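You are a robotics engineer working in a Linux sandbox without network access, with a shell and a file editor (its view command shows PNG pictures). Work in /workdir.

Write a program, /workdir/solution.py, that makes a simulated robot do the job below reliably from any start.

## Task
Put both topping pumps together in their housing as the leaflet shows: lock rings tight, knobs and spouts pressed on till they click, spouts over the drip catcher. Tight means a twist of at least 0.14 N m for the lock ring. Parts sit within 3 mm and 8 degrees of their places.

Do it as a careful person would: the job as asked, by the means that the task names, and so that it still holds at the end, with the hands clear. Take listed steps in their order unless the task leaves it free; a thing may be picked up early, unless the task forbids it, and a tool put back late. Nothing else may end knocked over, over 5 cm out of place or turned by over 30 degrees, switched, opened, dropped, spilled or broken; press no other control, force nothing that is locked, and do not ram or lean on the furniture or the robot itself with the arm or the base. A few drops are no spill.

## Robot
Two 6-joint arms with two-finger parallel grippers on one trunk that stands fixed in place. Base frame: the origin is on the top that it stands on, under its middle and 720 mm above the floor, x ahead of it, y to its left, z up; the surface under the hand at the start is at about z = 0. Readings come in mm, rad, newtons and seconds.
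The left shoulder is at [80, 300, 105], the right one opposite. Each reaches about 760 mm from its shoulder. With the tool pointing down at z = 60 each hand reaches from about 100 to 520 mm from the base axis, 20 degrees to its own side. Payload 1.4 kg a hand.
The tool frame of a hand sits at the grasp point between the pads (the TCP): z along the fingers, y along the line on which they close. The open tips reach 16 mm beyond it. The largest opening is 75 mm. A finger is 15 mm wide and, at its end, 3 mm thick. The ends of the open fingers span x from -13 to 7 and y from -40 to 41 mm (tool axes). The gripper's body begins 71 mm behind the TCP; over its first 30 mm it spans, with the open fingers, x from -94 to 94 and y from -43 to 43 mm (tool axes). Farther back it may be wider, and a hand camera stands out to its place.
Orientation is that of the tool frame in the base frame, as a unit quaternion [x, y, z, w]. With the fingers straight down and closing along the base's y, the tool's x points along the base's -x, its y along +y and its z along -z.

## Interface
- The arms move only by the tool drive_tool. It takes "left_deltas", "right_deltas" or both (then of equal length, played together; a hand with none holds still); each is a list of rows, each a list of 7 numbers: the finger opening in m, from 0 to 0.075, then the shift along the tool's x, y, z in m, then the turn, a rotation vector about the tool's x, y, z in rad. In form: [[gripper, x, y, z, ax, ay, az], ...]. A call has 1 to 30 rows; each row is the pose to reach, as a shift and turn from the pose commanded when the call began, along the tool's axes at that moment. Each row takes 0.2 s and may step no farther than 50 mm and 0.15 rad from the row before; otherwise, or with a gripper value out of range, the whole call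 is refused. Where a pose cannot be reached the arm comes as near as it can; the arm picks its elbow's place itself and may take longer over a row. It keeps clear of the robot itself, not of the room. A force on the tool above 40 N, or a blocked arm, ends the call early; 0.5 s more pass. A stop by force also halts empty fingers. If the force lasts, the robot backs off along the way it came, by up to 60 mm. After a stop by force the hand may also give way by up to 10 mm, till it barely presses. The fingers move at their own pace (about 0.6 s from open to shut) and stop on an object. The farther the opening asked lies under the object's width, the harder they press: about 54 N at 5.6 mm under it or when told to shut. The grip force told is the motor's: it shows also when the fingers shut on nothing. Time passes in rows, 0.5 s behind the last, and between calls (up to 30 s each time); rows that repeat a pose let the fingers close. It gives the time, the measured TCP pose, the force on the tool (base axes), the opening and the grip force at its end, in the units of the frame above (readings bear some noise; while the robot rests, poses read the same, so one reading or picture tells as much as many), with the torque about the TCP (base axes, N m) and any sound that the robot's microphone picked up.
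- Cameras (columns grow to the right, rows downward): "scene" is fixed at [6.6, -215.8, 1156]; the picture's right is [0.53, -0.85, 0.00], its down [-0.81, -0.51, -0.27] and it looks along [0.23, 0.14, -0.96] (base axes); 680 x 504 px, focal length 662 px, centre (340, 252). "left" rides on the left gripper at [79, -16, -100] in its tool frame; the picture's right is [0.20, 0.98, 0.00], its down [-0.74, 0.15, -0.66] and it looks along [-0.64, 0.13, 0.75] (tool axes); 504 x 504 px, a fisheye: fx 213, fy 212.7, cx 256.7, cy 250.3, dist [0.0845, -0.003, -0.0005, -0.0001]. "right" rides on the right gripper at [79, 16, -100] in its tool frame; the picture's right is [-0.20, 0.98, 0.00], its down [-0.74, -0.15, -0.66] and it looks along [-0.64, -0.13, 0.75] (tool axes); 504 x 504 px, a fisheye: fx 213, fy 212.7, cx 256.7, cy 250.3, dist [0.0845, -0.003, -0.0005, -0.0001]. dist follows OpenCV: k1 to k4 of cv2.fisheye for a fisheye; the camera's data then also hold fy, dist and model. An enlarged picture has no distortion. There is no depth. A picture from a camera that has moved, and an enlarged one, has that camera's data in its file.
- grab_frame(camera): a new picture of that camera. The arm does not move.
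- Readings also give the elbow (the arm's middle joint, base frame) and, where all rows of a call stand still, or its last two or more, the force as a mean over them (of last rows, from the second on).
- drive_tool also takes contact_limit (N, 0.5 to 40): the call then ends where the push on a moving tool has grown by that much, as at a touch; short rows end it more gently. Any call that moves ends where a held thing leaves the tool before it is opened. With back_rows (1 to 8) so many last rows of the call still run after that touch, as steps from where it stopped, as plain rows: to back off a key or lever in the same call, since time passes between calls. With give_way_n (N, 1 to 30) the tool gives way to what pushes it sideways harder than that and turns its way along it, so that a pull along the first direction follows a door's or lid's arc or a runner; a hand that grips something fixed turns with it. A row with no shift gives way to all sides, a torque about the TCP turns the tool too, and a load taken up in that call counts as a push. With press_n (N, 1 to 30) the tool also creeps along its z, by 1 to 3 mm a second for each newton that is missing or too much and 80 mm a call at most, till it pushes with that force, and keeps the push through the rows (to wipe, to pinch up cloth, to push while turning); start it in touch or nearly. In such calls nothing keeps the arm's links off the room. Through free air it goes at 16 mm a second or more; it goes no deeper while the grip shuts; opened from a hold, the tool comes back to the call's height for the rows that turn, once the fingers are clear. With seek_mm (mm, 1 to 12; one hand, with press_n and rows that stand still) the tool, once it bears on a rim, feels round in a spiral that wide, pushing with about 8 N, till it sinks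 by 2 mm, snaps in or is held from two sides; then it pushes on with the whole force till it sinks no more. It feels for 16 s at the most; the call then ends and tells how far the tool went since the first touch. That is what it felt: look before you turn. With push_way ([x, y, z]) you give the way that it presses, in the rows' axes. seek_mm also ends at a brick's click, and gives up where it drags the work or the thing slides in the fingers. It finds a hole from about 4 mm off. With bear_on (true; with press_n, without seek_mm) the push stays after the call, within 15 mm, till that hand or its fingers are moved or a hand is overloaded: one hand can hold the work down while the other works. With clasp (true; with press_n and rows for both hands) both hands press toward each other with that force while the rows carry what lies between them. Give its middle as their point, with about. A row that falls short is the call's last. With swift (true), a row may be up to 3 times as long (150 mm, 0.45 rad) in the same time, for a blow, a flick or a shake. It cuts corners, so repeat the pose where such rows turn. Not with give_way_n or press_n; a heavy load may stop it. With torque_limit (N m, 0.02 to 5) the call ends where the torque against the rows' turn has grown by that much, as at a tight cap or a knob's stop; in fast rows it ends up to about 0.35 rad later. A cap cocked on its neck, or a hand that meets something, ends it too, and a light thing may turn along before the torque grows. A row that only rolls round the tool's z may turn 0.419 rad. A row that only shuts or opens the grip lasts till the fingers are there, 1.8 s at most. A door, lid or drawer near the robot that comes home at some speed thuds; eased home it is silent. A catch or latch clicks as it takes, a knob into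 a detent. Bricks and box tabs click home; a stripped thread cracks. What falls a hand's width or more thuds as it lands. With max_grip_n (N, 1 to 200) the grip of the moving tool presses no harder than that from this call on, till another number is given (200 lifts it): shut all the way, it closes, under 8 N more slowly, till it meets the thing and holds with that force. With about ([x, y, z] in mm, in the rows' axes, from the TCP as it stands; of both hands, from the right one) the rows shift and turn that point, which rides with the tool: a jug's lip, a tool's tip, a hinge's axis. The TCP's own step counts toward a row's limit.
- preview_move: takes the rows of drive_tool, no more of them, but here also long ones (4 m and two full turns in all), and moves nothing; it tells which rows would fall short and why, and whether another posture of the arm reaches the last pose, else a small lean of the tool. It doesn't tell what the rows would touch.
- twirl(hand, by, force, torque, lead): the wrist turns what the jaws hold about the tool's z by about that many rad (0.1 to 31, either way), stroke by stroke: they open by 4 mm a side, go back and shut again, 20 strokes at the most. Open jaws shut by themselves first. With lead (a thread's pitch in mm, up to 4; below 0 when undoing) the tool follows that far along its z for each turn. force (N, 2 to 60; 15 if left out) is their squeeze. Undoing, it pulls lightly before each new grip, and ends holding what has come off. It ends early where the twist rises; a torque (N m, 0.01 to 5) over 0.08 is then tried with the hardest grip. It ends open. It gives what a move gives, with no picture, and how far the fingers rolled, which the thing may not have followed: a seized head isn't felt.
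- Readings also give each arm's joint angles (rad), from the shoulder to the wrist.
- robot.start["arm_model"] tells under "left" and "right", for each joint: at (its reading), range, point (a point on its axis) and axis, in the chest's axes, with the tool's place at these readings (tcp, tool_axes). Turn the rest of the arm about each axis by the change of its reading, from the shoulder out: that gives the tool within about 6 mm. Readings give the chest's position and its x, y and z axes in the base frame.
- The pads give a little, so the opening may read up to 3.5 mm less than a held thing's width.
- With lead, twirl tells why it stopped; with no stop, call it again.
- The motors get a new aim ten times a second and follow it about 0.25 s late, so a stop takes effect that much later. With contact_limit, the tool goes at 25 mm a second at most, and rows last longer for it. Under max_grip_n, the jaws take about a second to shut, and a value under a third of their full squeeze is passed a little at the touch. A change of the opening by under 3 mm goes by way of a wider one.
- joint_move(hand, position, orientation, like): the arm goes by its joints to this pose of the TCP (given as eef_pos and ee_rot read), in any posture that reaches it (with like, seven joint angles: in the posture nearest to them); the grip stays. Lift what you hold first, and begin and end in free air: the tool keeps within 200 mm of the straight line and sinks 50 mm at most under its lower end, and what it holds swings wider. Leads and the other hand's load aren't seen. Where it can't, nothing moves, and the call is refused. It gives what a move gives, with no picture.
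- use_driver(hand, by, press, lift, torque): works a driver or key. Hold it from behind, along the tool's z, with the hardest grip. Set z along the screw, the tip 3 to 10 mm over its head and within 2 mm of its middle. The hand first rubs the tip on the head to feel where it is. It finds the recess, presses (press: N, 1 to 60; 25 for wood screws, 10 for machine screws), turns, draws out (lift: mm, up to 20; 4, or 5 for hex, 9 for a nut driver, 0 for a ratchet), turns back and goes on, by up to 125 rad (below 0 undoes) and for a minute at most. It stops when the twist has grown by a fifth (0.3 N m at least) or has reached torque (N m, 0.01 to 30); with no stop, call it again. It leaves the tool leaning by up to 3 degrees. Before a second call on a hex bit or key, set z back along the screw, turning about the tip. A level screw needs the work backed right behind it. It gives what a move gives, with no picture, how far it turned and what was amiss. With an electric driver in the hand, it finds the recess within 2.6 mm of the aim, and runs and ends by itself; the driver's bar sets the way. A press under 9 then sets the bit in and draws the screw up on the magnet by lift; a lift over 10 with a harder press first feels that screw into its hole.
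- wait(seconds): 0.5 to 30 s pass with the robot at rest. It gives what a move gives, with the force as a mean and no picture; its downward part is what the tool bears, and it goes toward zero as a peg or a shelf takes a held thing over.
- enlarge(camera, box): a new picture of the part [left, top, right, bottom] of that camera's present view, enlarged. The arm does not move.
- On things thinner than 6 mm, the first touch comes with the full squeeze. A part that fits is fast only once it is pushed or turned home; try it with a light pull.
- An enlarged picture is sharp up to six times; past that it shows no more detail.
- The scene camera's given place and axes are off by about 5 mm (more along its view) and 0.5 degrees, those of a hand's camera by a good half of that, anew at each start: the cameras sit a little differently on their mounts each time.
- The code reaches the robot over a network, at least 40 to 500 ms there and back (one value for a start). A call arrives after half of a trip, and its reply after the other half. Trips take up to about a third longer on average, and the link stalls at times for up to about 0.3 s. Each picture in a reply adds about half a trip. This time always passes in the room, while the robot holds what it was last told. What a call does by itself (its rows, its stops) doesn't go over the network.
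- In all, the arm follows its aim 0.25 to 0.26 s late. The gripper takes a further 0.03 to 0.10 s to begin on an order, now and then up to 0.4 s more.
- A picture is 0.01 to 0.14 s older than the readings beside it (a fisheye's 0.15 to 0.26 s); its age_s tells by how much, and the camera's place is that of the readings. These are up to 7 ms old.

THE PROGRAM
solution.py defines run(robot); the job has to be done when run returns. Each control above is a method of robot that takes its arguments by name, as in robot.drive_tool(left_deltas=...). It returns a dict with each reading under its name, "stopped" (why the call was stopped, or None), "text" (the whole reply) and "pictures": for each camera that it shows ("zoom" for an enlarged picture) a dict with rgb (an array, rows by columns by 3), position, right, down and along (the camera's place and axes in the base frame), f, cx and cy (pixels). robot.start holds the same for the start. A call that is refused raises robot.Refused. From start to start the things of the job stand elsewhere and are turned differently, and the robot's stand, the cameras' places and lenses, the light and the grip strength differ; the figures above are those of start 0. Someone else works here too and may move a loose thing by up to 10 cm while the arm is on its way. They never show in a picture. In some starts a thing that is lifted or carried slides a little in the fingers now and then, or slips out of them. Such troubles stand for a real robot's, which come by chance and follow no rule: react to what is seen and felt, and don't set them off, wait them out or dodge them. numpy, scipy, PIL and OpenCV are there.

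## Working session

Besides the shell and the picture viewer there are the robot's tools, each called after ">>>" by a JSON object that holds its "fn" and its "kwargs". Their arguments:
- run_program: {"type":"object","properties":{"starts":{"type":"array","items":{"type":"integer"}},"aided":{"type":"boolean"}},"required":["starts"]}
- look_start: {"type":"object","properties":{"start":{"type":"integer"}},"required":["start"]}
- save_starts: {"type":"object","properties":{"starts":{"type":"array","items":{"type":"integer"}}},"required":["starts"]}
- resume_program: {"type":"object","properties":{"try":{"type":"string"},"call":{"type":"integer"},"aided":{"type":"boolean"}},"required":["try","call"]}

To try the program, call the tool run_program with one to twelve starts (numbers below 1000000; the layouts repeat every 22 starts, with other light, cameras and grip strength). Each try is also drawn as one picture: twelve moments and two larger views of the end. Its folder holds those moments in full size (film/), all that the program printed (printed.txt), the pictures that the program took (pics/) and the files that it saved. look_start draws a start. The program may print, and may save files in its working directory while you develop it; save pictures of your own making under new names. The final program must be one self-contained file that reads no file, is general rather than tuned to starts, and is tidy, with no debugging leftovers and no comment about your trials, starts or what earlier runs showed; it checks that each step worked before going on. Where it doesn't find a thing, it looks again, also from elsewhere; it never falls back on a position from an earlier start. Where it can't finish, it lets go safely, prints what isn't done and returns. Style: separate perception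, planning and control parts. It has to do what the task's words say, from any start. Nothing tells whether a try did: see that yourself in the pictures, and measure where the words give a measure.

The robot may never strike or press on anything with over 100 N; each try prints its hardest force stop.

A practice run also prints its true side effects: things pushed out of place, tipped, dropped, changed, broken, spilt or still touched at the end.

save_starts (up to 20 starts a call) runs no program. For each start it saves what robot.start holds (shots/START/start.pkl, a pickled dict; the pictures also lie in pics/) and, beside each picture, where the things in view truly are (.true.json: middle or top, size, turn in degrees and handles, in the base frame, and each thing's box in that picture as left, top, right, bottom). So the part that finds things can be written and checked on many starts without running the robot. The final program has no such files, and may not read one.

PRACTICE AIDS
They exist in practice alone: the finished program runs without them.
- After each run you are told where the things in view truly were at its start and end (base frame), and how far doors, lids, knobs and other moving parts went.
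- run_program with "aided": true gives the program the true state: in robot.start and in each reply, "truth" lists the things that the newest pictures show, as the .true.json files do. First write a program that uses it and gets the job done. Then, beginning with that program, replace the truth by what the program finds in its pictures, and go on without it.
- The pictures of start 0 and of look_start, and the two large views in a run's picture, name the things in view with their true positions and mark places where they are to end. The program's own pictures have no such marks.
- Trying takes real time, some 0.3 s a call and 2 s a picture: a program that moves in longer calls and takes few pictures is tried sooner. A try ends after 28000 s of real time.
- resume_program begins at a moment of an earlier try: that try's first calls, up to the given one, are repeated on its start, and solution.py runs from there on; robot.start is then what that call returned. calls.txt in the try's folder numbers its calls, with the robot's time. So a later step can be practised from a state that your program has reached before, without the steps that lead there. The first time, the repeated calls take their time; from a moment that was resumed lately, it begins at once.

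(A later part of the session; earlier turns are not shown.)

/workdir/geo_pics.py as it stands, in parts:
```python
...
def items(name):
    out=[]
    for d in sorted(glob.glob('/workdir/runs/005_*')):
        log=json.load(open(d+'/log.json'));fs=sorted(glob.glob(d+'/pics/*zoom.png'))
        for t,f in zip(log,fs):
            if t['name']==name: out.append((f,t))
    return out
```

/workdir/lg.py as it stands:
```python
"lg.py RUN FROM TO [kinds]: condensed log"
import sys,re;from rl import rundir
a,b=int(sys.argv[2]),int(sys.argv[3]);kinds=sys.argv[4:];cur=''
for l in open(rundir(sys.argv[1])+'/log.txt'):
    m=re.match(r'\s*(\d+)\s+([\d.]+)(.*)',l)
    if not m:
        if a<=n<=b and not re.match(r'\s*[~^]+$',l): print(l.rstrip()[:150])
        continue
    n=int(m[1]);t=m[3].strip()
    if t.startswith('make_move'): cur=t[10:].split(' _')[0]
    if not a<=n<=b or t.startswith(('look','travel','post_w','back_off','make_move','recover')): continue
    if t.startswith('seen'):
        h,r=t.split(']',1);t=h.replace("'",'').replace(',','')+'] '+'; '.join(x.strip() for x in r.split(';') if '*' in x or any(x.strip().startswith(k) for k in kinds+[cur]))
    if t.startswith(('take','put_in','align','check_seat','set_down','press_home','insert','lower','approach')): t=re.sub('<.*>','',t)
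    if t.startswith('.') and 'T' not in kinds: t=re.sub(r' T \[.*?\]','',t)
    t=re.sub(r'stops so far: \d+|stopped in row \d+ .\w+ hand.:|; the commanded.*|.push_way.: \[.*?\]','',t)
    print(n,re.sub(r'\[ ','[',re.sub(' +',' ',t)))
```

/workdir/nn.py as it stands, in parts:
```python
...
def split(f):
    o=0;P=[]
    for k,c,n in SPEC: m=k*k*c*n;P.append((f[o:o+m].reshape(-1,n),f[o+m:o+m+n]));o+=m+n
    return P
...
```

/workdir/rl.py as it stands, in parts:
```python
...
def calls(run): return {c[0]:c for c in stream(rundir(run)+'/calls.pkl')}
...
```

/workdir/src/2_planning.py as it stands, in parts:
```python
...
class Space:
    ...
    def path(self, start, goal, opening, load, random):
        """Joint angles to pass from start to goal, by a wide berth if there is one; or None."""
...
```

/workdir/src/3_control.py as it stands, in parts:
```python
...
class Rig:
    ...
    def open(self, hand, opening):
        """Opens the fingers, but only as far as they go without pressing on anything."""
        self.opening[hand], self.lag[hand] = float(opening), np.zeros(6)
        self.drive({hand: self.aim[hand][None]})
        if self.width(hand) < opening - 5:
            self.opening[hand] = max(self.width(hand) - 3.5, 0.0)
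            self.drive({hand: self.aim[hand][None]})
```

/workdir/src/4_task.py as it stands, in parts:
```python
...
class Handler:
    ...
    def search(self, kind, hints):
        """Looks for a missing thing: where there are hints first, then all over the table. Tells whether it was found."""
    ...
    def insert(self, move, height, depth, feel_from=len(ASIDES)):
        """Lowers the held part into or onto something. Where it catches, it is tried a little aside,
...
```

```bash
cd /workdir; python3 lg.py 020:111 323 430 | cut -c1-220; sed -n 268,280p src/0_models.py; grep -n '"body": Shape' -A6 src/0_models.py
```

```text
323 seen [s12 l34] 
323 -> make_move False
323 plan <spout right from [173. -100. 9.] to [299. -183. 117.] w17.0 g[10.5 -2.8 24.3] gz[-0.8 0.2 -0.5] tilt 39/60> 1.0s
324 . l 13 [353.6 -98.1 263.6] F [-2.1 2. -2.1] w 31.6 head pan, tilt: [-0.241, 1.012] | , the hardest at 40 N
324 take 
324 approach 
325 . r 30 [130.3 -100.8 80.3] F [0.6 -0.4 0.3] w 32.0 head pan, tilt: [-0.241, 1.012] | , the hardest at 40 N
326 . r 2 [134.4 -95.5 68.8] F [0.2 -0.6 0.3] w 32.0 head pan, tilt: [-0.241, 1.012] | , the hardest at 40 N
327 seen [r18] 
328 . r 6 [149.2 -67.3 28.5] F [-4.3 -8.8 11.1] w 32.0 head pan, tilt: [-0.241, 1.012] | , the hardest at 40 N
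329 seen [r7] 
330 . r 3 [149. -67.7 27.6] F [-5.9 -10.1 13.5] w 32.0 head pan, tilt: [-0.241, 1.012] | , the hardest at 40 N
331 seen [r8] 
332 . r 1 {'max_grip_n': 54} [154.3 -60.5 28.4] F [-3. -4.2 7.2] w 15.3 head pan, tilt: [-0.241, 1.012] | , the hardest at 40 N
333 . r 6 [157. -56.2 68.6] F [0.4 0.2 -1.1] w 15.3 head pan, tilt: [-0.241, 1.012] | , the hardest at 40 N
333 put_in spout 1
334 . r 30 [235.3 -157.4 172.2] F [-0.8 1.7 -1.8] w 15.3 head pan, tilt: [-0.241, 1.012] | , the hardest at 40 N
335 . r 10 [294.5 -190.3 156.7] F [-1. 0.7 -0.7] w 15.3 head pan, tilt: [-0.241, 1.012] | , the hardest at 40 N
335 insert 19.0 0 0
335 lower 19.0 0 _
335 align 19.0
338 seen [s24 l29 r42] *spout [1.8 -0.8 0.9] 1/1
339 . r 3 [294.4 -190.7 162.4] F [0.5 0.2 0. ] w 15.3 head pan, tilt: [-0.241, 1.012] | , the hardest at 40 N
342 seen [s25 l31 r39] *spout [0.9 -0.1 0.7] 1/2
343 . r 8 [296.6 -193.5 148.5] F [-0.5 0.9 -0.3] w 15.3 head pan, tilt: [-0.241, 1.012] | , the hardest at 40 N
344 . r 1 {'press_n': 5, 'seek_mm': 5, } [298.7 -198.2 143.6] F [-0.8 0.3 5.6] w 15.2 the right tool went since the first touch: [1.4, -3.7, -0.7] | head pan, tilt: [-0.241, 1.012] | , the hardest at 40 N
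345 . r 30 {'contact_limit': 0.5} [297.3 -196.6 148.6] F [-0.3 -0.4 0.7] w 15.2 the force on the tool changed by as much as was asked
345 -> lower 5.2883937335858775
346 . r 3 [298.3 -197.5 159.6] F [0.4 0.1 -0.7] w 15.2 head pan, tilt: [-0.241, 1.012] | , the hardest at 40 N
346 lower 19.0 0 _
346 align 19.0
349 seen [s25 l29 r35] *spout [2.2 -0.1 -0. ] 7/5
350 . r 5 [296.3 -194.7 160.5] F [-0.8 -1.1 -1.7] w 15.2 head pan, tilt: [-0.241, 1.012] | , the hardest at 40 N
353 seen [s25 l32 r40] *spout [1.2 -0.1 0.3] 1/3
354 . r 7 [297.3 -193.1 149.2] F [0. 0.4 0.1] w 15.2 head pan, tilt: [-0.241, 1.012] | , the hardest at 40 N
355 . r 1 {'press_n': 5, 'seek_mm': 5, } [300.1 -198.3 143.8] F [-1.9 0.2 5.7] w 15.2 the right tool went since the first touch: [1.2, -3.7, -0.3] | head pan, tilt: [-0.241, 1.012] | , the hardest at 40 N
356 . r 30 {'contact_limit': 0.5} [298.5 -196.5 148.7] F [-0.2 0.4 1.4] w 15.2 the force on the tool changed by as much as was asked
356 -> lower 5.152044079876731
357 . r 3 [300.2 -196.7 160.7] F [-0.7 0.7 -0.9] w 15.2 head pan, tilt: [-0.241, 1.012] | , the hardest at 40 N
357 lower 19.0 0 _
357 align 19.0
360 seen [s26 l29 r36] *spout [2.5 0.1 -0.3] 7/5
361 . r 5 [296.9 -194.4 161.1] F [0.7 -0.7 -1.4] w 15.2 head pan, tilt: [-0.241, 1.012] | , the hardest at 40 N
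364 seen [s26 l31 r39] ball [1.9 4.8 -0. ] 0/0; *spout [1.8 -0.3 -0.7] 1/3
365 . r 7 [297.4 -193.1 148.4] F [1. 0.3 0.8] w 15.2 head pan, tilt: [-0.241, 1.012] | , the hardest at 40 N
365 -> lower 3.504466280681669
365 press_home 
366 . r 8 [297.7 -194.4 145.2] F [0.6 3.4 3.5] w 15.2 head pan, tilt: [-0.241, 1.012] | , the hardest at 40 N
369 seen [s25 l29 r42] ball [1.6 4. -0.1] 0/0; *spout [2.1 -0.6 -1.1] 1/2
370 . r 6 [297.9 -194.3 144.6] F [0.9 1.6 8.8] w 15.2 head pan, tilt: [-0.241, 1.012] | , the hardest at 40 N
373 seen [s25 l29 r41] ball [1.2 3.2 -0.3] 0/0; *spout [1.7 -1.4 -0.1] 0/2
374 . r 6 [297.8 -194.5 143.8] F [0.2 2.9 10.3] w 15.2 head pan, tilt: [-0.241, 1.012] | , the hardest at 40 N
377 seen [s24 l29 r40] *spout [1.5 -1.2 -0. ] 1/2
378 . r 7 [298. -195. 143.] F [0. 3.6 14.1] w 15.2 head pan, tilt: [-0.241, 1.012] | , the hardest at 40 N
381 seen [s24 l29 r39] *spout [1.4 -1.1 -0.1] 1/2
382 . r 7 [298. -195. 141.8] F [0.6 2.6 19.4] w 15.2 head pan, tilt: [-0.241, 1.012] | , the hardest at 40 N
383 . r 18 [297.5 -193.9 146.8] F [-0. 2.7 0.7] w 15.2 head pan, tilt: [-0.241, 1.012] | , the hardest at 40 N
384 . r 2 [297.3 -193.7 147.2] F [1.7 1.2 -0.8] w 15.2 head pan, tilt: [-0.241, 1.012] | , the hardest at 40 N
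385 . r 6 [298.2 -194.8 199.4] F [-0.1 0.2 -0.1] w 15.2 head pan, tilt: [-0.241, 1.012] | , the hardest at 40 N
385 SETBACK it didn't click
388 seen [s26 l33 r42] *spout [1.3 0.5 1.4] 1/3
388 check_seat body 1 _
388 plan <spout right from [271. -183. 199.] to [300. -183. 117.] w15.3 g[13. -3.7 25.2] gz[-0.8 0.2 -0.5] tilt 57/56> 1.0s
388 put_in spout 1
389 . r 4 [297.6 -197. 161.2] F [-1. 1.6 0.7] w 15.2 head pan, tilt: [-0.241, 1.012] | , the hardest at 40 N
389 insert 19.0 0 0
389 lower 19.0 0 _
389 align 19.0
392 seen [s27 l31 r40] *spout [1.7 -0.1 0.7] 1/5
393 . r 3 [297.7 -195.2 162. ] F [1.2 -1.1 0.1] w 15.2 head pan, tilt: [-0.241, 1.012] | , the hardest at 40 N
396 seen [s27 l31 r38] *spout [1.6 0.2 -0.1] 1/5
397 . r 3 [297.2 -194.3 164.5] F [-1.9 2. -0.9] w 15.2 head pan, tilt: [-0.241, 1.012] | , the hardest at 40 N
400 seen [s26 l31 r38] *spout [1.3 -0.5 -0.2] 1/4
401 . r 7 [297. -193.1 150.3] F [2.3 0.6 1. ] w 15.2 head pan, tilt: [-0.241, 1.012] | , the hardest at 40 N
402 . r 1 {'press_n': 5, 'seek_mm': 5, } [299.7 -198.1 143.9] F [-1.8 0.1 5.7] w 15.2 the right tool went since the first touch: [1.3, -4.0, -0.6] | head pan, tilt: [-0.241, 1.012] | , the hardest at 40 N
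403 . r 30 {'contact_limit': 0.5} [298. -196.3 148.5] F [0.3 0. 0.4] w 15.2 the force on the tool changed by as much as was asked
403 -> lower 3.9973306852840835
403 press_home 
404 . r 14 [297.8 -194.1 145.8] F [1.2 3.1 4.1] w 15.2 head pan, tilt: [-0.241, 1.012] | , the hardest at 40 N
407 seen [s25 l29 r38] *spout [1.6 -0.6 -1.1] 1/3
408 . r 6 [297.8 -194.1 144.6] F [0.4 3.4 9. ] w 15.2 head pan, tilt: [-0.241, 1.012] | , the hardest at 40 N
411 seen [s24 l29 r43] *spout [1.3 -0.9 -1.3] 0/3
412 . r 6 [297.6 -194.3 144.1] F [1.4 2.4 11.6] w 15.2 head pan, tilt: [-0.241, 1.012] | , the hardest at 40 N
415 seen [s25 l29 r42] *spout [0.8 -0.5 -0.8] 0/3
416 . r 7 [297.7 -194.7 143.3] F [0.3 3. 15. ] w 15.2 head pan, tilt: [-0.241, 1.012] | , the hardest at 40 N
419 seen [s25 l29 r40] *spout [0.8 -0.3 -0.8] 0/3
420 . r 7 [297.8 -195.2 142.3] F [0.8 1.6 19.6] w 15.2 head pan, tilt: [-0.241, 1.012] | , the hardest at 40 N
421 . r 18 [297.6 -193.5 147.2] F [-0.5 1. 2. ] w 15.2 head pan, tilt: [-0.241, 1.012] | , the hardest at 40 N
422 . r 2 [297.4 -192.6 147.5] F [-0.7 -1.4 1.9] w 15.2 head pan, tilt: [-0.241, 1.012] | , the hardest at 40 N
423 . r 6 [299.9 -191.5 198.7] F [0. -0.9 -0.8] w 15.2 head pan, tilt: [-0.241, 1.012] | , the hardest at 40 N
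423 SETBACK it didn't click
426 seen [s26 l33 r41] *spout [1.5 0.7 0.9] 0/4; jar [-0.7 1.7 2.5] 0/0
426 check_seat body 1 _
426 plan <spout right from [273. -180. 198.] to [300. -184. 117.] w15.3 g[12.5 -4. 26.9] gz[-0.8 0.3 -0.6] tilt 57/56> 1.0s
426 put_in spout 1
427 . r 4 [296.3 -196.1 164.7] F [-1.8 3.3 -0.5] w 15.2 head pan, tilt: [-0.241, 1.012] | , the hardest at 40 N
427 insert 19.0 0 0
427 lower 19.0 0 _
427 align 19.0
430 seen [s25 l31 r41] *spout [1.5 0. 0.2] 1/5; jar [-0.7 1.7 2.5] 0/0
    "plunger": Shape(2, [("rod tip", (0, 0, 84)), ("piston", (0, 0, 11.8))], [post(12.5, 0, 12), post(5, 12, 84)],
                     rests=[(0, 0, 1), (1, 0, -0.105)], symmetry=0),
    "ring": Shape(2, [("ring top", (0, 0, 17.6)), ("ring foot", (0, 0, 0))], [post(23.5, 0, 17.6)],
                  rests=[(0, 0, 1), (1, 0, 0), (0, 0, -1)], symmetry=0),
    "brown knob": knob_shape("brown cap"),
    "red knob": knob_shape("red cap"),
    "spout": Shape(2, [("stub", (0, 0, 0)), ("collar", (0, 0, 17.6)), ("first bend", (0, 0, 48.3)),
                       ("second bend", (0, -62.1, 48.3)), ("nozzle", (0, -62.1, 29.2))],
                   [post(4.5, 0, 11), post(8.5, 10.6, 24.6), post(6, 24, 48), block(-6, 6, -63, 1, 42.3, 54.3),
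                    post(6, 29.2, 48, y=-62.1)], rests=[(1, 0.01, -0.1), (-1, 0.01, -0.1)]),
    "catcher": Shape(1, corners("catcher corner", 88.3, (-24.3, 24.3), 19), tub(90, 26, 19, 2), symmetry=2),
}
LIFT = 45.0   # a part is lifted straight off the table by this much
260:    "body": Shape(2, [("neck", (0, 0, 114)), ("socket", (0, -54.3, 102)), ("barrel foot", (0, 0, 0))]
261-                  + corners("lid front", 31, (-73.1,), 90.5) + corners("lid back", 31, (41,), 90.5),
262-                  [post(16.7, 0, 114), block(-31, 31, -73.1, 41, 88, 90.5), block(-26, 26, -68, 36, 81, 88),
263-                   post(9.4, 90, 102, y=-54.3), block(-4.5, 4.5, -59, 0, 37, 81)],
264-                  rests=[(0, 0, 1), (1, 0, 0.17), (-1, 0, 0.17), (0, -1, 0.28)]),
265-    "ball": Shape(2, [("ball", (0, 0, 8))], [post(5, 0, 16), post(8, 3, 13)], symmetry=0),
266-    "spring": Shape(2, [("spring end", (0, 0, 1)), ("spring end", (0, 0, 69))], [post(11.8, 0, 70)],
```

```bash
cd /workdir; cat tr.py; python3 tr.py 020:111 spout 290 390 | cut -c1-160 | tail -32; python3 tr.py 020:111 "pump body" 290 390 | cut -c1-160 | tail; python3 rl.py 020:111 379 380 381 -s=0.9
```

```text
"tr.py RUN:START name from to: truth of a kind whenever it changes"
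from rl import *
C=calls(sys.argv[1]);last=[]
for n,c in C.items():
    if int(sys.argv[3])<=n<=int(sys.argv[4]):
        for u in c[3].get('truth') or []:
            if sys.argv[2] in u['name']:
                s=np.r_[u['centre'],u['tilt'],u.get('turn',u.get('yaw',0)) or 0]
                if not any(abs(s-l).max()<1.5 for l in last): last.append(s);print(n,u['name'],s.round(1).tolist())
290 spout [302.0, 314.0, 8.0, 96.0, 49.0]
309 spout [299.0, 315.0, 50.0, 96.0, 46.0]
310 spout [176.0, -109.0, 187.0, 89.0, 128.0]
311 spout [171.0, -103.0, 60.0, 98.0, -144.0]
314 spout [172.0, -100.0, 53.0, 99.0, -135.0]
317 spout [172.0, -100.0, 36.0, 99.0, -135.0]
318 spout [171.0, -99.0, 10.0, 99.0, -135.0]
320 spout [171.0, -98.0, 8.0, 96.0, -142.0]
332 spout [175.0, -92.0, 8.0, 97.0, -139.0]
333 spout [178.0, -87.0, 48.0, 97.0, -139.0]
334 spout [207.0, -153.0, 153.0, 32.0, -80.0]
335 spout [265.0, -175.0, 156.0, 1.0, -89.0]
339 spout [266.0, -176.0, 162.0, 2.0, -89.0]
343 spout [267.0, -179.0, 149.0, 2.0, -89.0]
344 spout [269.0, -183.0, 146.0, 5.0, -88.0]
345 spout [268.0, -182.0, 150.0, 6.0, -88.0]
346 spout [269.0, -183.0, 160.0, 5.0, -88.0]
350 spout [268.0, -180.0, 160.0, 3.0, -89.0]
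355 spout [270.0, -183.0, 148.0, 5.0, -87.0]
357 spout [271.0, -183.0, 162.0, 5.0, -87.0]
366 spout [268.0, -179.0, 147.0, 2.0, -88.0]
385 spout [269.0, -180.0, 198.0, 3.0, -89.0]
389 spout [268.0, -182.0, 160.0, 5.0, -90.0]
290 pump body [336.0, -74.0, 83.0, 0.0, -89.0]
290 pump body [336.0, -176.0, 83.0, 0.0, -89.0]
344 pump body [337.0, -178.0, 84.0, 1.0, -89.0]
```

View /tmp/m.png

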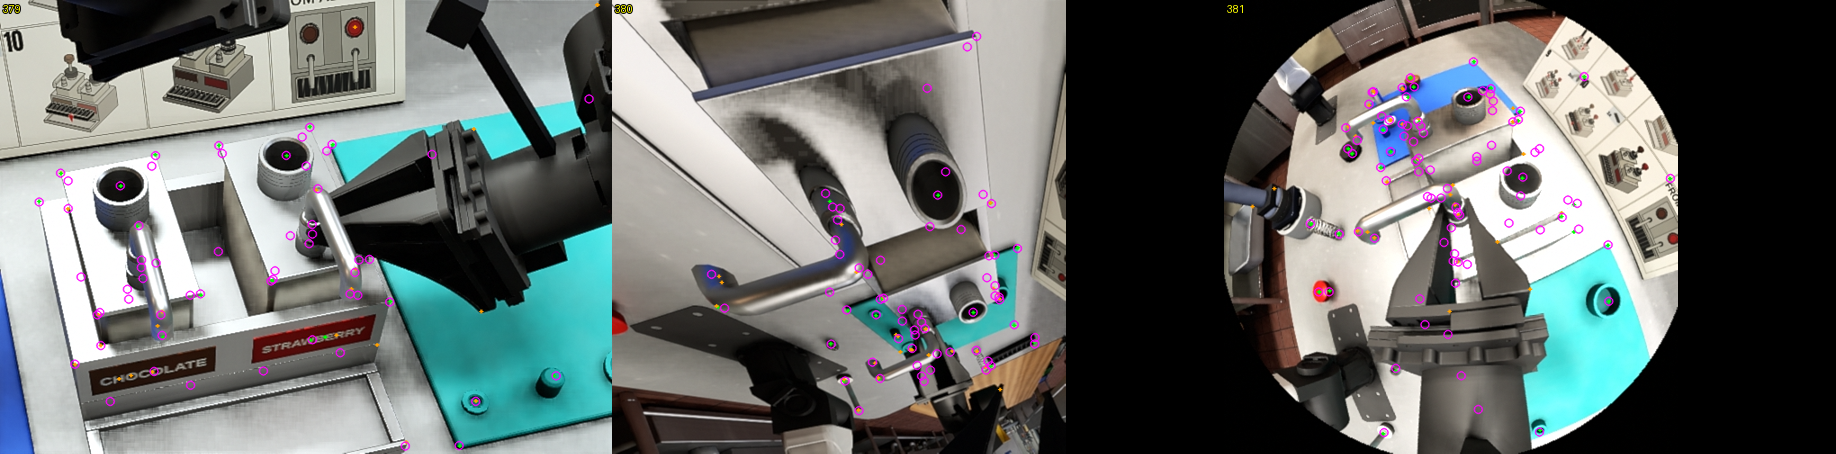

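```bash
cd /workdir; sed -i 's/stops so far: \\d+|/stops so far: \\d+|head pan.*?\\]|, the hardest at \\d+ N|/' lg.py; python3 lg.py 020:111 430 490 | grep -v "seen\|align\|lower 19" | cut -c1-150; python3 - <<'E'
from rl import *
C=calls('020:111');last=None
for n,c in C.items():
    if 360<=n<=490:
        for u in c[3].get('truth') or []:
            if 'spout' in u['name'] and u['centre'][1]<-150 and u['centre'][2]<153:
                s=(u['centre'],u['tilt'])
                if s!=last: print(n,s,end='; ')
                last=s
E
```

```text
431 . r 7 [298.6 -194.5 155.9] F [-1.3 0. 2.9] w 15.2 | 
432 . r 1 {'press_n': 5, 'seek_mm': 5, } [296.8 -192.6 148.7] F [-0.9 0.5 3.8] w 15.2 it sank and bears again, or is held from two sides
432 -> lower 3.0813331407714486
432 press_home 
433 . r 10 [297.7 -193.7 146.1] F [1.5 3.1 3.2] w 15.2 | 
437 . r 6 [297.4 -194. 145.3] F [2. 3. 7.7] w 15.2 | 
441 . r 6 [297.5 -194.1 144.6] F [0.4 3.2 9.5] w 15.3 | 
445 . r 7 [297.5 -194.3 143.9] F [0.5 3.6 14.8] w 15.2 | 
449 . r 7 [297.5 -195. 142.8] F [1.5 5.6 17.5] w 15.2 | 
450 . r 18 [297.2 -193.2 147.7] F [0.8 2.3 0.1] w 15.2 | 
451 . r 2 [296.9 -192.8 147.9] F [1.5 -0.5 1.3] w 15.2 | 
452 . r 6 [296.7 -192.7 201.7] F [0. 0.2 -0.2] w 15.2 | 
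452 SETBACK it didn't click
455 check_seat body 1 _
455 plan <spout right from [269. -181. 201.] to [300. -184. 117.] w15.3 g[12.8 -4. 26.9] gz[-0.8 0.3 -0.6] tilt 56/54> 1.3s
455 put_in spout 1
456 . r 4 [297.9 -196.7 165. ] F [0.3 -0.4 0. ] w 15.2 | 
456 insert 19.0 0 0
460 . r 7 [299.6 -193. 156.5] F [-0.3 -1.3 3.8] w 15.2 | 
461 . r 1 {'press_n': 5, 'seek_mm': 5, } [293.9 -191.5 150.3] F [0. -0.5 5.2] w 15.2 it sank and bears again, or is held from two sides
461 -> lower 4.534414697948506
462 . r 4 [295. -191.3 162.4] F [-0.2 -0.3 -0.9] w 15.2 | 
466 . r 5 [296.1 -195.1 164.5] F [-1. 0.6 -0.8] w 15.2 | 
470 . r 7 [298.5 -193.2 157. ] F [-1. -0.7 3.8] w 15.2 | 
471 . r 1 {'press_n': 5, 'seek_mm': 5, } [294.1 -190.1 149.9] F [-0. -0.5 5. ] w 15.2 it sank and bears again, or is held from two sides
471 -> lower 2.9507981974043958
471 press_home 
472 . r 2 [293.9 -190.4 149.3] F [0.4 -0. -0.2] w 15.2 | 
473 . r 6 [294.2 -189.2 199.3] F [-0.2 0.9 -0.8] w 15.2 | 
473 SETBACK it didn't click
476 check_seat body 1 _
476 plan <spout right from [268. -178. 195.] to [300. -184. 117.] w15.3 g[12.8 -4.7 28.7] gz[-0.8 0.2 -0.6] tilt 58/54> 1.1s
476 put_in spout 1
477 . r 4 [295.4 -194.6 169. ] F [0.5 0.2 0.5] w 15.2 | 
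477 insert 19.0 0 0
481 . r 7 [297.9 -194.9 156.3] F [-1.3 0.6 4.5] w 15.2 | 
482 . r 1 {'press_n': 5, 'seek_mm': 5, } [293.9 -190.9 149.3] F [0.2 -0.2 4.8] w 15.2 it sank and bears again, or is held from two sides
482 -> lower 2.6097866260836327
482 press_home 
483 . r 2 [293.7 -190.9 148.8] F [0.1 0.4 -0.2] w 15.2 | 
484 . r 6 [294.8 -190.8 201.4] F [0.6 0.7 -0.3] w 15.2 | 
484 SETBACK it didn't click
487 check_seat body 1 _
487 plan <spout right from [268. -179. 198.] to [430. 21. 160.] w15.3 g[12.9 -4.1 28.2] gz[-0.8 0.2 -0.6] tilt 59/44> 1.4s
488 . l 8 [475.2 109.8 280.8] F [-0.1 -0.2 -1.4] w 31.6 | 
488 hand_over <spout right from [268. -179. 198.] to [430. 21. 160.] w15.3 g[12.9 -4.1 28.2] gz[-0.8 0.2 -0.6] tilt 59/44>
489 . r 11 [414.6 17.7 192. ] F [-1.7 -0.5 -0.9] w 15.2 | 
365 ([268.0, -178.0, 148.0], 2); 366 ([268.0, -179.0, 147.0], 2); 370 ([268.0, -178.0, 146.0], 2); 382 ([268.0, -178.0, 146.0], 3); 383 ([268.0, -178.0, 147.0], 3); 384 ([268.0, -178.0, 146.0], 3); 401 ([268.0, -178.0, 150.0], 2); 402 ([269.0, -183.0, 147.0], 5); 403 ([268.0, -182.0, 150.0], 6); 404 ([268.0, -178.0, 147.0], 3); 412 ([268.0, -178.0, 146.0], 3); 421 ([268.0, -178.0, 147.0], 3); 422 ([269.0, -177.0, 147.0], 3); 432 ([268.0, -177.0, 148.0], 1); 433 ([268.0, -178.0, 147.0], 4); 437 ([268.0, -177.0, 146.0], 4); 450 ([268.0, -178.0, 146.0], 4); 451 ([268.0, -177.0, 146.0], 4); 461 ([265.0, -176.0, 148.0], 3); 471 ([265.0, -175.0, 147.0], 3); 472 ([265.0, -175.0, 147.0], 4); 482 ([265.0, -175.0, 147.0], 3); 483 ([265.0, -175.0, 146.0], 3); 
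```

```bash
cd /workdir; python3 - <<'E'
from rl import *
import cv2
C=calls('020:111')
def pic(n):
    p=list(C[n][3]['pictures'].values())[0]['rgb'];return cv2.imdecode(np.frombuffer(p,np.uint8),1)
out=[]
for n,(x,y,s) in ((379,(345,255,70)),(446,(345,255,70)),(380,(355,375,45)),(381,(250,230,40))):
    im=pic(n);print(im.shape);out.append(cv2.resize(im[y-s:y+s,x-s:x+s],(450,450),interpolation=cv2.INTER_CUBIC))
cv2.imwrite('/tmp/m.png',np.hstack(out)[...,::-1])
E
python3 lg.py 020:111 257 298 | grep -v "seen\|align\|lower 19" | cut -c1-150 | tail -22; python3 tr.py 020:111 spout 270 299 | tail -5
```

```text
(504, 680, 3)
(504, 680, 3)
(504, 504, 3)
(504, 504, 3)
259 . r 30 [269.8 -74. 188.3] F [-0.2 -1.7 -0.6] w 10.9 | 
260 . r 1 [269.9 -74.2 188.4] F [0.7 -0.6 -0.3] w 10.9 | 
260 insert 19.0 0 0
264 . r 8 [271.7 -71.5 176.7] F [0. -0.7 2.3] w 10.9 | 
265 . r 1 {'press_n': 5, 'seek_mm': 5, } [267.2 -68.6 170.9] F [-0.8 -0. 5.6] w 10.8 the right tool went since the first touch: [-3.3, 2.0, -3.3] | | 
266 . r 30 {'contact_limit': 0.5} [268. -69.4 174.9] F [0. 0.4 0.4] w 10.6 the force on the tool changed by as much as was asked
266 -> lower 7.64153473673565
267 . r 3 [267.9 -69.1 182.4] F [-0.5 0.9 -1.1] w 10.6 | 
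271 . r 6 [269.4 -72. 183.9] F [-0.3 -0.3 -0.5] w 10.6 | 
275 . r 7 [272.8 -70.1 177.4] F [-1.3 0.7 2.7] w 10.6 | 
276 . r 1 {'press_n': 5, 'seek_mm': 5, } [270.9 -69.9 169. ] F [-2.8 -0.1 5.4] w 10.6 it sank and bears again, or is held from two sides
276 -> lower 3.2140660077949406
276 press_home 
277 . r 11 [270.1 -68.8 167.3] F [1.1 0.4 3.2] w 10.6 | 
281 . r 5 [269.3 -69. 166.6] F [0.9 0.3 7.6] w 10.6 | 
285 . r 6 [269.1 -69.3 165.6] F [0.3 0.6 10.5] w 10.6 | 
289 . r 6 [268.9 -69.4 164.2] F [0.2 -0.3 13.7] w 10.6 | 
293 . r 7 [266.7 -69.9 162.7] F [1.2 -0.1 18.1] w 10.9 | heard: snap | 
293 let_go spout
294 . r 9 [269.5 -70.8 168.3] F [0.4 1.3 1.9] w 10.9 | 
295 . r 1 [267.9 -71.1 165.1] F [0.2 -0.3 -0. ] w 38.8 | 
296 . r 6 [225.5 -67.3 197.5] F [1. -2.6 -1.2] w 38.8 | 
270 spout [302.0, 314.0, 8.0, 96.0, 49.0]
```

View /tmp/m.png

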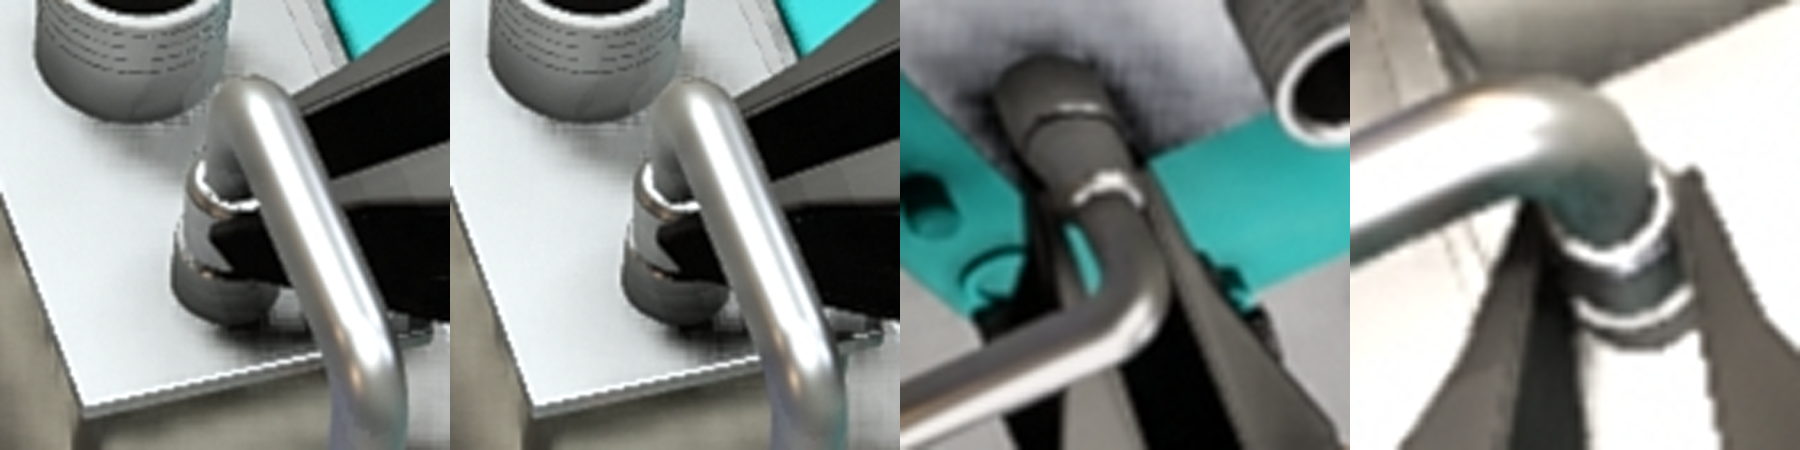

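```bash
cd /workdir; python3 - <<'E'
import glob,re
for f in sorted(glob.glob('runs/*/log.txt')):
    kind='';out=[];prev='';g=''
    for l in open(f):
        m=re.search(r'plan <(.*?) (left|right) from.* w([\d.]+) g\[(.*?)\] gz.*tilt \d+/(\d+)',l)
        if m: kind=m[1];g=f"w{m[3]} z{m[4].split()[-1]} t{m[5]}"
        F=re.search(r' F \[(.*?)\]',l)
        if 'heard: snap' in l: out.append(f"{kind[:5]} {g} {prev}->{F[1].split()[-1]}{'(seek)' if 'seek' in l else ''}")
        if "didn't click" in l: out.append(f'{kind[:5]} {g} NO')
        if F: prev=F[1].split()[-1]
    if out: print(f[5:-8],'; '.join(out))
E
python3 - <<'E'
import sys;sys.path.insert(0,'/workdir')
from rl import *
for r in ('020:111','020:117','020:131'):
    C=calls(r);last={}
    for n,c in C.items():
        if 'snap' in str(c[3].get('heard')):
            for k in (n-1,n,n+3): print(r,k,[(u['centre'][2],u['tilt']) for u in C[k][3].get('truth') or [] if 'spout' in u['name'] and u['centre'][2]>130])
E
```

```text
014_start10 brown w36.0 z21.5 t30 2.4->4.8
016_start58 spout w12.0 z54.4 t69 0.6->5.9
018_start49 brown w36.0 z21.8 t20 2.1->4.4; red k w36.0 z21.8 t20 1.2->3.5; spout w12.0 z48.7 t88 NO; spout w11.7 z47.4 t89 NO; spout w12.0 z48.7 t89 0.4->3.8; spout w12.0 z49.6 t49 3.8->4.8(seek)
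020_start111 spout w11.0 z51.8 t53 13.7->18.1; spout w17.0 z24.3 t60 NO; spout w15.3 z25.2 t56 NO; spout w15.3 z26.9 t56 NO; spout w15.3 z26.9 t54 NO; spout w15.3 z28.7 t54 NO
020_start117 spout w17.0 z25.7 t52 NO; spout w10.6 z58.2 t30 -0.3->3.2; spout w10.4 z58.7 t30 -0.6->4.1
020_start131 spout w17.0 z21.2 t75 2.4->3.7(seek); spout w17.0 z24.3 t60 NO; spout w15.3 z28.4 t65 9.9->13.4
020:111 292 []
020:111 293 []
020:111 296 []
020:117 511 [(163.0, 0)]
020:117 512 [(145.0, 0)]
020:117 515 [(145.0, 0)]
020:117 551 [(145.0, 0)]
020:117 552 [(145.0, 0)]
020:117 555 [(145.0, 0)]
020:131 241 []
020:131 242 []
020:131 245 []
020:131 324 [(145.0, 1)]
020:131 325 [(145.0, 1)]
020:131 328 [(144.0, 4)]
```

```bash
cd /workdir; python3 lg.py 020:117 295 335 | grep -v "align\|lower 19" | cut -c1-150; python3 tr.py 020:117 spout 295 335 | tr '\n' ';'; python3 tr.py 020:117 "pump body" 285 335 | tr '\n' ';'
```

```text
295 seen [s19 r19 l38] *spout [-0.6 0.8 1.8] 1/1
295 check_seat body 1 _
295 plan <spout left from [318. 231. 202.] to [289. 233. 117.] w15.2 g[12.2 3. 23.4] gz[-0.7 -0.2 -0.6] tilt 51/51> 1.7s
295 put_in spout 1
296 . l 4 [293.3 245. 162.3] F [1.7 1.2 0.2] w 15.2
296 insert 19.0 0 0
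299 seen [s19 r18 l43] *spout [-0. 1.2 2. ] 1/2
300 . l 7 [293. 245. 147.2] F [-0.6 1.3 3.1] w 15.2
301 . l 1 {'press_n': 5, 'seek_mm': 5, } [291.9 245. 144.9] F [0.3 1.9 5.6] w 15.2 the left tool went since the first touch: [-0.7, 0.3, -0.9]
302 . l 30 {'contact_limit': 0.5} [292.8 244.6 149.5] F [0.5 0.3 0.7] w 15.2 the force on the tool changed by as much as was asked
302 -> lower 6.537144406623213
303 . l 3 [291.5 244.6 156.8] F [0.6 0. -1.6] w 15.2
306 seen [s21 r16 l40] *spout [-1.1 1.5 2.3] 8/8
307 . l 6 [293.2 244.3 159.4] F [0. 0.5 -0.4] w 15.2
310 seen [s20 r19 l41] *spout [-0.6 0.6 2. ] 0/1
311 . l 7 [294.1 245.1 147.4] F [-0.8 1.6 1.8] w 15.2
312 . l 1 {'press_n': 5, 'seek_mm': 5, } [295.8 245.1 145.4] F [-0.9 1.8 5.9] w 15.2 the left tool went since the first touch: [1.2, 0.0, -0.3]
313 . l 30 {'contact_limit': 0.5} [295.2 244.5 148.9] F [0. 0.9 1.9] w 15.2 the force on the tool changed by as much as was asked
313 -> lower 6.947973111631995
314 . l 3 [296.2 244.9 157.2] F [0.1 0.3 -0.6] w 15.2
317 seen [s20 r17 l37] *spout [-0.9 1. 1.4] 6/6
318 . l 5 [293.4 245.3 160.2] F [-0.3 0. -0.7] w 15.2
321 seen [s19 r19 l44] *spout [-0.8 -0.1 0.6] 1/1
322 . l 7 [295. 245. 147.8] F [-0.6 -0.2 1.6] w 15.2
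323 . l 1 {'press_n': 5, 'seek_mm': 5, } [295.1 245. 145.7] F [-1.2 1.6 5.9] w 15.2 the left tool went since the first touch: [0.0, -0.4, -0.3]
324 . l 30 {'contact_limit': 0.5} [295.7 244.4 148.8] F [-0.2 1. 1. ] w 15.2 the force on the tool changed by as much as was asked
324 -> lower 6.761031414919216
325 . l 3 [295.9 245. 158.5] F [0.2 0.7 -1.4] w 15.2
328 seen [s20 r15 l40] *spout [0.3 0.3 1.3] 5/6
329 . l 5 [293.5 245.2 159.8] F [0. -0.4 -0.2] w 15.2
332 seen [s20 r16 l43] *spout [-0.6 0.6 0.5] 0/2
333 . l 7 [294.6 247. 147.8] F [1.3 -0.3 1.2] w 15.2
334 . l 1 {'press_n': 5, 'seek_mm': 5, } [292.8 242.5 146.3] F [-0.7 1.6 5.9] w 15.2 the left tool went since the first touch: [-0.7, -3.1, -0.1]
335 . l 30 {'contact_limit': 0.5} [294. 242.5 148.1] F [0.5 0.4 0.1] w 15.2 the force on the tool changed by as much as was asked
335 -> lower 6.199845669407381
295 spout [319.0, 233.0, 200.0, 1.0, 92.0];296 spout [319.0, 235.0, 163.0, 2.0, 91.0];300 spout [319.0, 235.0, 149.0, 2.0, 92.0];301 spout [318.0, 238.0, 151.0, 8.0, 95.0];302 spout [318.0, 238.0, 153.0, 8.0, 95.0];303 spout [317.0, 237.0, 160.0, 8.0, 95.0];307 spout [320.0, 236.0, 160.0, 1.0, 92.0];312 spout [322.0, 237.0, 149.0, 6.0, 94.0];313 spout [321.0, 237.0, 151.0, 6.0, 94.0];314 spout [322.0, 237.0, 159.0, 6.0, 94.0];322 spout [321.0, 235.0, 149.0, 2.0, 91.0];333 spout [320.0, 237.0, 149.0, 2.0, 91.0];334 spout [320.0, 234.0, 151.0, 6.0, 92.0];285 pump body [256.0, 130.0, 83.0, 0.0, 93.0];285 pump body [251.0, 233.0, 83.0, 0.0, 93.0];312 pump body [253.0, 232.0, 84.0, 1.0, 92.0];333 pump body [253.0, 234.0, 83.0, 0.0, 93.0];
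```

```bash
cd /workdir; python3 lg.py 020:117 556 590 spout | cut -c1-150; python3 rl.py 020:117 560 562 567 572 577 582 587 650 -s=0.62
```

```text
558 seen [s28 r26 l30] catcher [1.9 -2.5 -1.6] 0/0
558 check_seat spout 1 _
558 check_seat body 1 _
558 point_spout spout -1
558 inspect [323.1 131.7 145.1]
559 . l 5 [231.8 264. 263.4] F [0.3 -0.6 0.3] w 38.5
563 seen [s29 r35 l16 l34] catcher [2.2 -2.3 -1.6] 0/0
563 SETBACK the spout wasn't seen well
563 point_spout spout -1
563 inspect [322.9 132.2 144.8]
564 . l 3 [214.6 253.6 288.7] F [0.2 1. 0.7] w 38.5
568 seen [s29 r35 l22 l38] catcher [2.2 -2.3 -1.7] 0/0
568 SETBACK the spout wasn't seen well
568 point_spout spout -1
568 inspect [322.9 131.9 144.8]
569 . r 6 [325.5 6.2 319.2] F [-1.1 0.5 -0.9] w 34.8
573 seen [s29 l21 r37 r42] catcher [2.1 -2.6 -1.7] 0/0
573 SETBACK the spout wasn't seen well
573 point_spout spout -1
573 inspect [322.9 131.5 144.5]
574 . r 4 [368.7 42. 292.9] F [1.4 0.3 0.4] w 34.8
578 seen [s29 l22 r34 r35] catcher [2.1 -2.6 -1.7] 0/0
578 SETBACK the spout wasn't seen well
578 point_spout spout -1
578 inspect [322.9 132. 144.7]
579 . r 4 [333.3 53.6 256.9] F [-1.1 0.5 -1.1] w 34.8
583 seen [s28 l21 r37 r44] catcher [2.1 -2.6 -1.7] 0/0
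583 SETBACK the spout wasn't seen well
583 point_spout spout -1
583 inspect [323.4 132. 144.9]
584 . r 4 [327.7 73.3 283.7] F [3.6 1.5 1.9] w 34.8
588 seen [s29 l23 r39 r39] catcher [2.1 -2.6 -1.7] 0/0
588 SETBACK the spout wasn't seen well
588 SETBACK GIVEUP spout
588 point_spout spout 1
588 inspect [320.4 235.8 144.7]
589 . r 6 [328.5 134.6 300.5] F [-1.7 -0.8 -1.6] w 34.8
```

View /tmp/m.png

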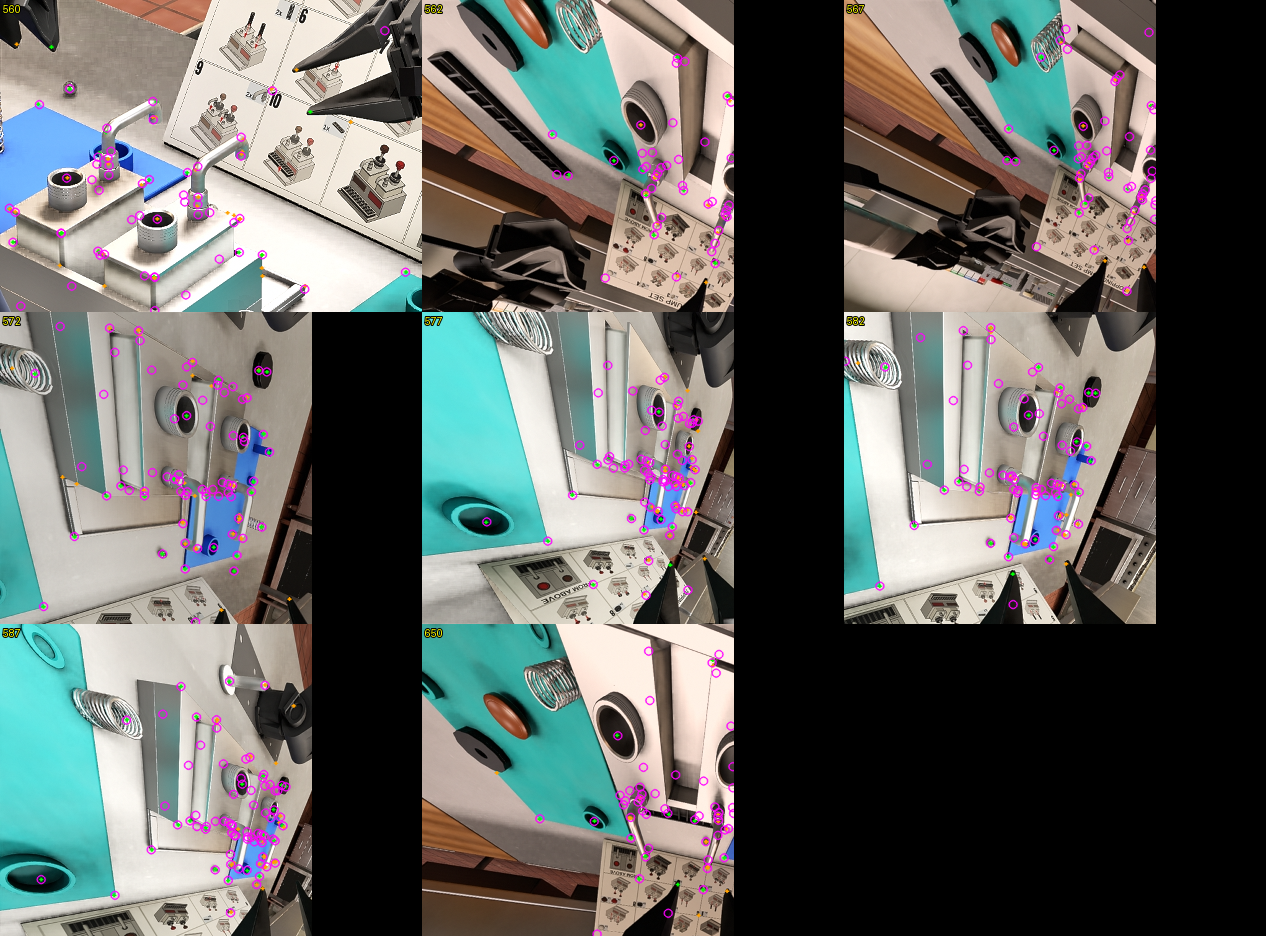

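```bash
cd /workdir; grep -n "^def \|^class \|    def " src/1_perception.py | tr '\n' ' ' | cut -c1-3500
```

```text
5:class Detector: 13:    def __init__(self): 22:    def features(self, rgb): 25:        def linear(x): 33:        def layer(x): 36:        def refine(x): 39:        def fold(x): 43:        def unfold(x): 56:    def find(self, rgb): 75:def camera_pose(picture): 80:def lens_radius(picture, angle): 87:def lens(picture): 91:def pixels_of(picture, points): 97:def rays_of(picture, pixels): 104:def in_picture(picture, points, border=0): 110:def unstretched(picture): 124:class View: 127:    def __init__(self, number, camera, picture, detector, joints, opening): 141:    def sightings(self, of=None): 148:    def covers(self, point): 152:def placed(sightings, pose): 158:def agreement(points, sightings, slack): 167:def lever(offsets): 172:def ray_errors(points, sightings, slack=0.0): 181:def best_pairs(points, marks, sightings, slack): 191:def fit_pose(shape, pose, sightings, prior, slacks=(8, 8, 5, 3, 2, 1.5, 1.5)): 207:def near_to(expected, spread): 212:def gripped(tool, in_hand): 214:    def prior(pose): 223:def slips(in_hand): 230:class SceneCamera: 234:    def __init__(self): 237:    def pose(self, view, values, own): 241:class HandCamera: 252:    def __init__(self, hand, mount): 255:    def errors(self, values): 259:    def mount(self): 262:    def links(self, joints, values=None, own=0): 271:    def burden(joints): 279:    def pose(self, view, values, own): 282:    def fingertip_equations(self, view): 293:    def solve(self, tools): 301:class Equations: 304:    def __init__(self, sizes): 308:    def columns(self, keys): 312:    def extended(self, keys): 318:    def add(self, keys, rows, values): 323:    def eliminate(self, key): 333:class World: 336:    def __init__(self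, mounts): 345:    def all(self, kind): 348:    def missing(self): 351:    def add_view(self, camera, picture, joints=None, opening=None): 358:    def remember(self, keep=0): 366:    def loosen(self, thing, pose=None, spread=None, since=None): 377:    def admit(self, thing): 381:    def forget(self, thing): 387:    def shelves(self): 392:    def floor(self, points): 400:    def resting(self, shape): 402:        def prior(pose): 415:    def prior(self, thing): 418:    def landmarks(self, view): 426:    def locate(self, view): 435:    def register(self, view): 461:    def match(self, view, slack=1.5): 467:    def adjust(self, rounds=3): 494:    def add_equations(self, system, view, slack): 510:    def propose(self, kind, sightings): 524:    def hints(self, kind): 535:    def occupied(self, shape, pose): 541:    def discover(self, views, kinds=SHAPES): 552:    def revise(self, views): 575:    def follow(self, part, views, guesses): 590:    def astray(self, part, seat, play, views, evidence): 611:def sightings_in(views, of=None): 615:def support_for(thing, views): 625:def at_height(sighting, heights): 629:def enough_support(shape): 633:def on_table(points): 637:def rough_poses(kind, sightings): 671:def trial_turns(kind): 
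```

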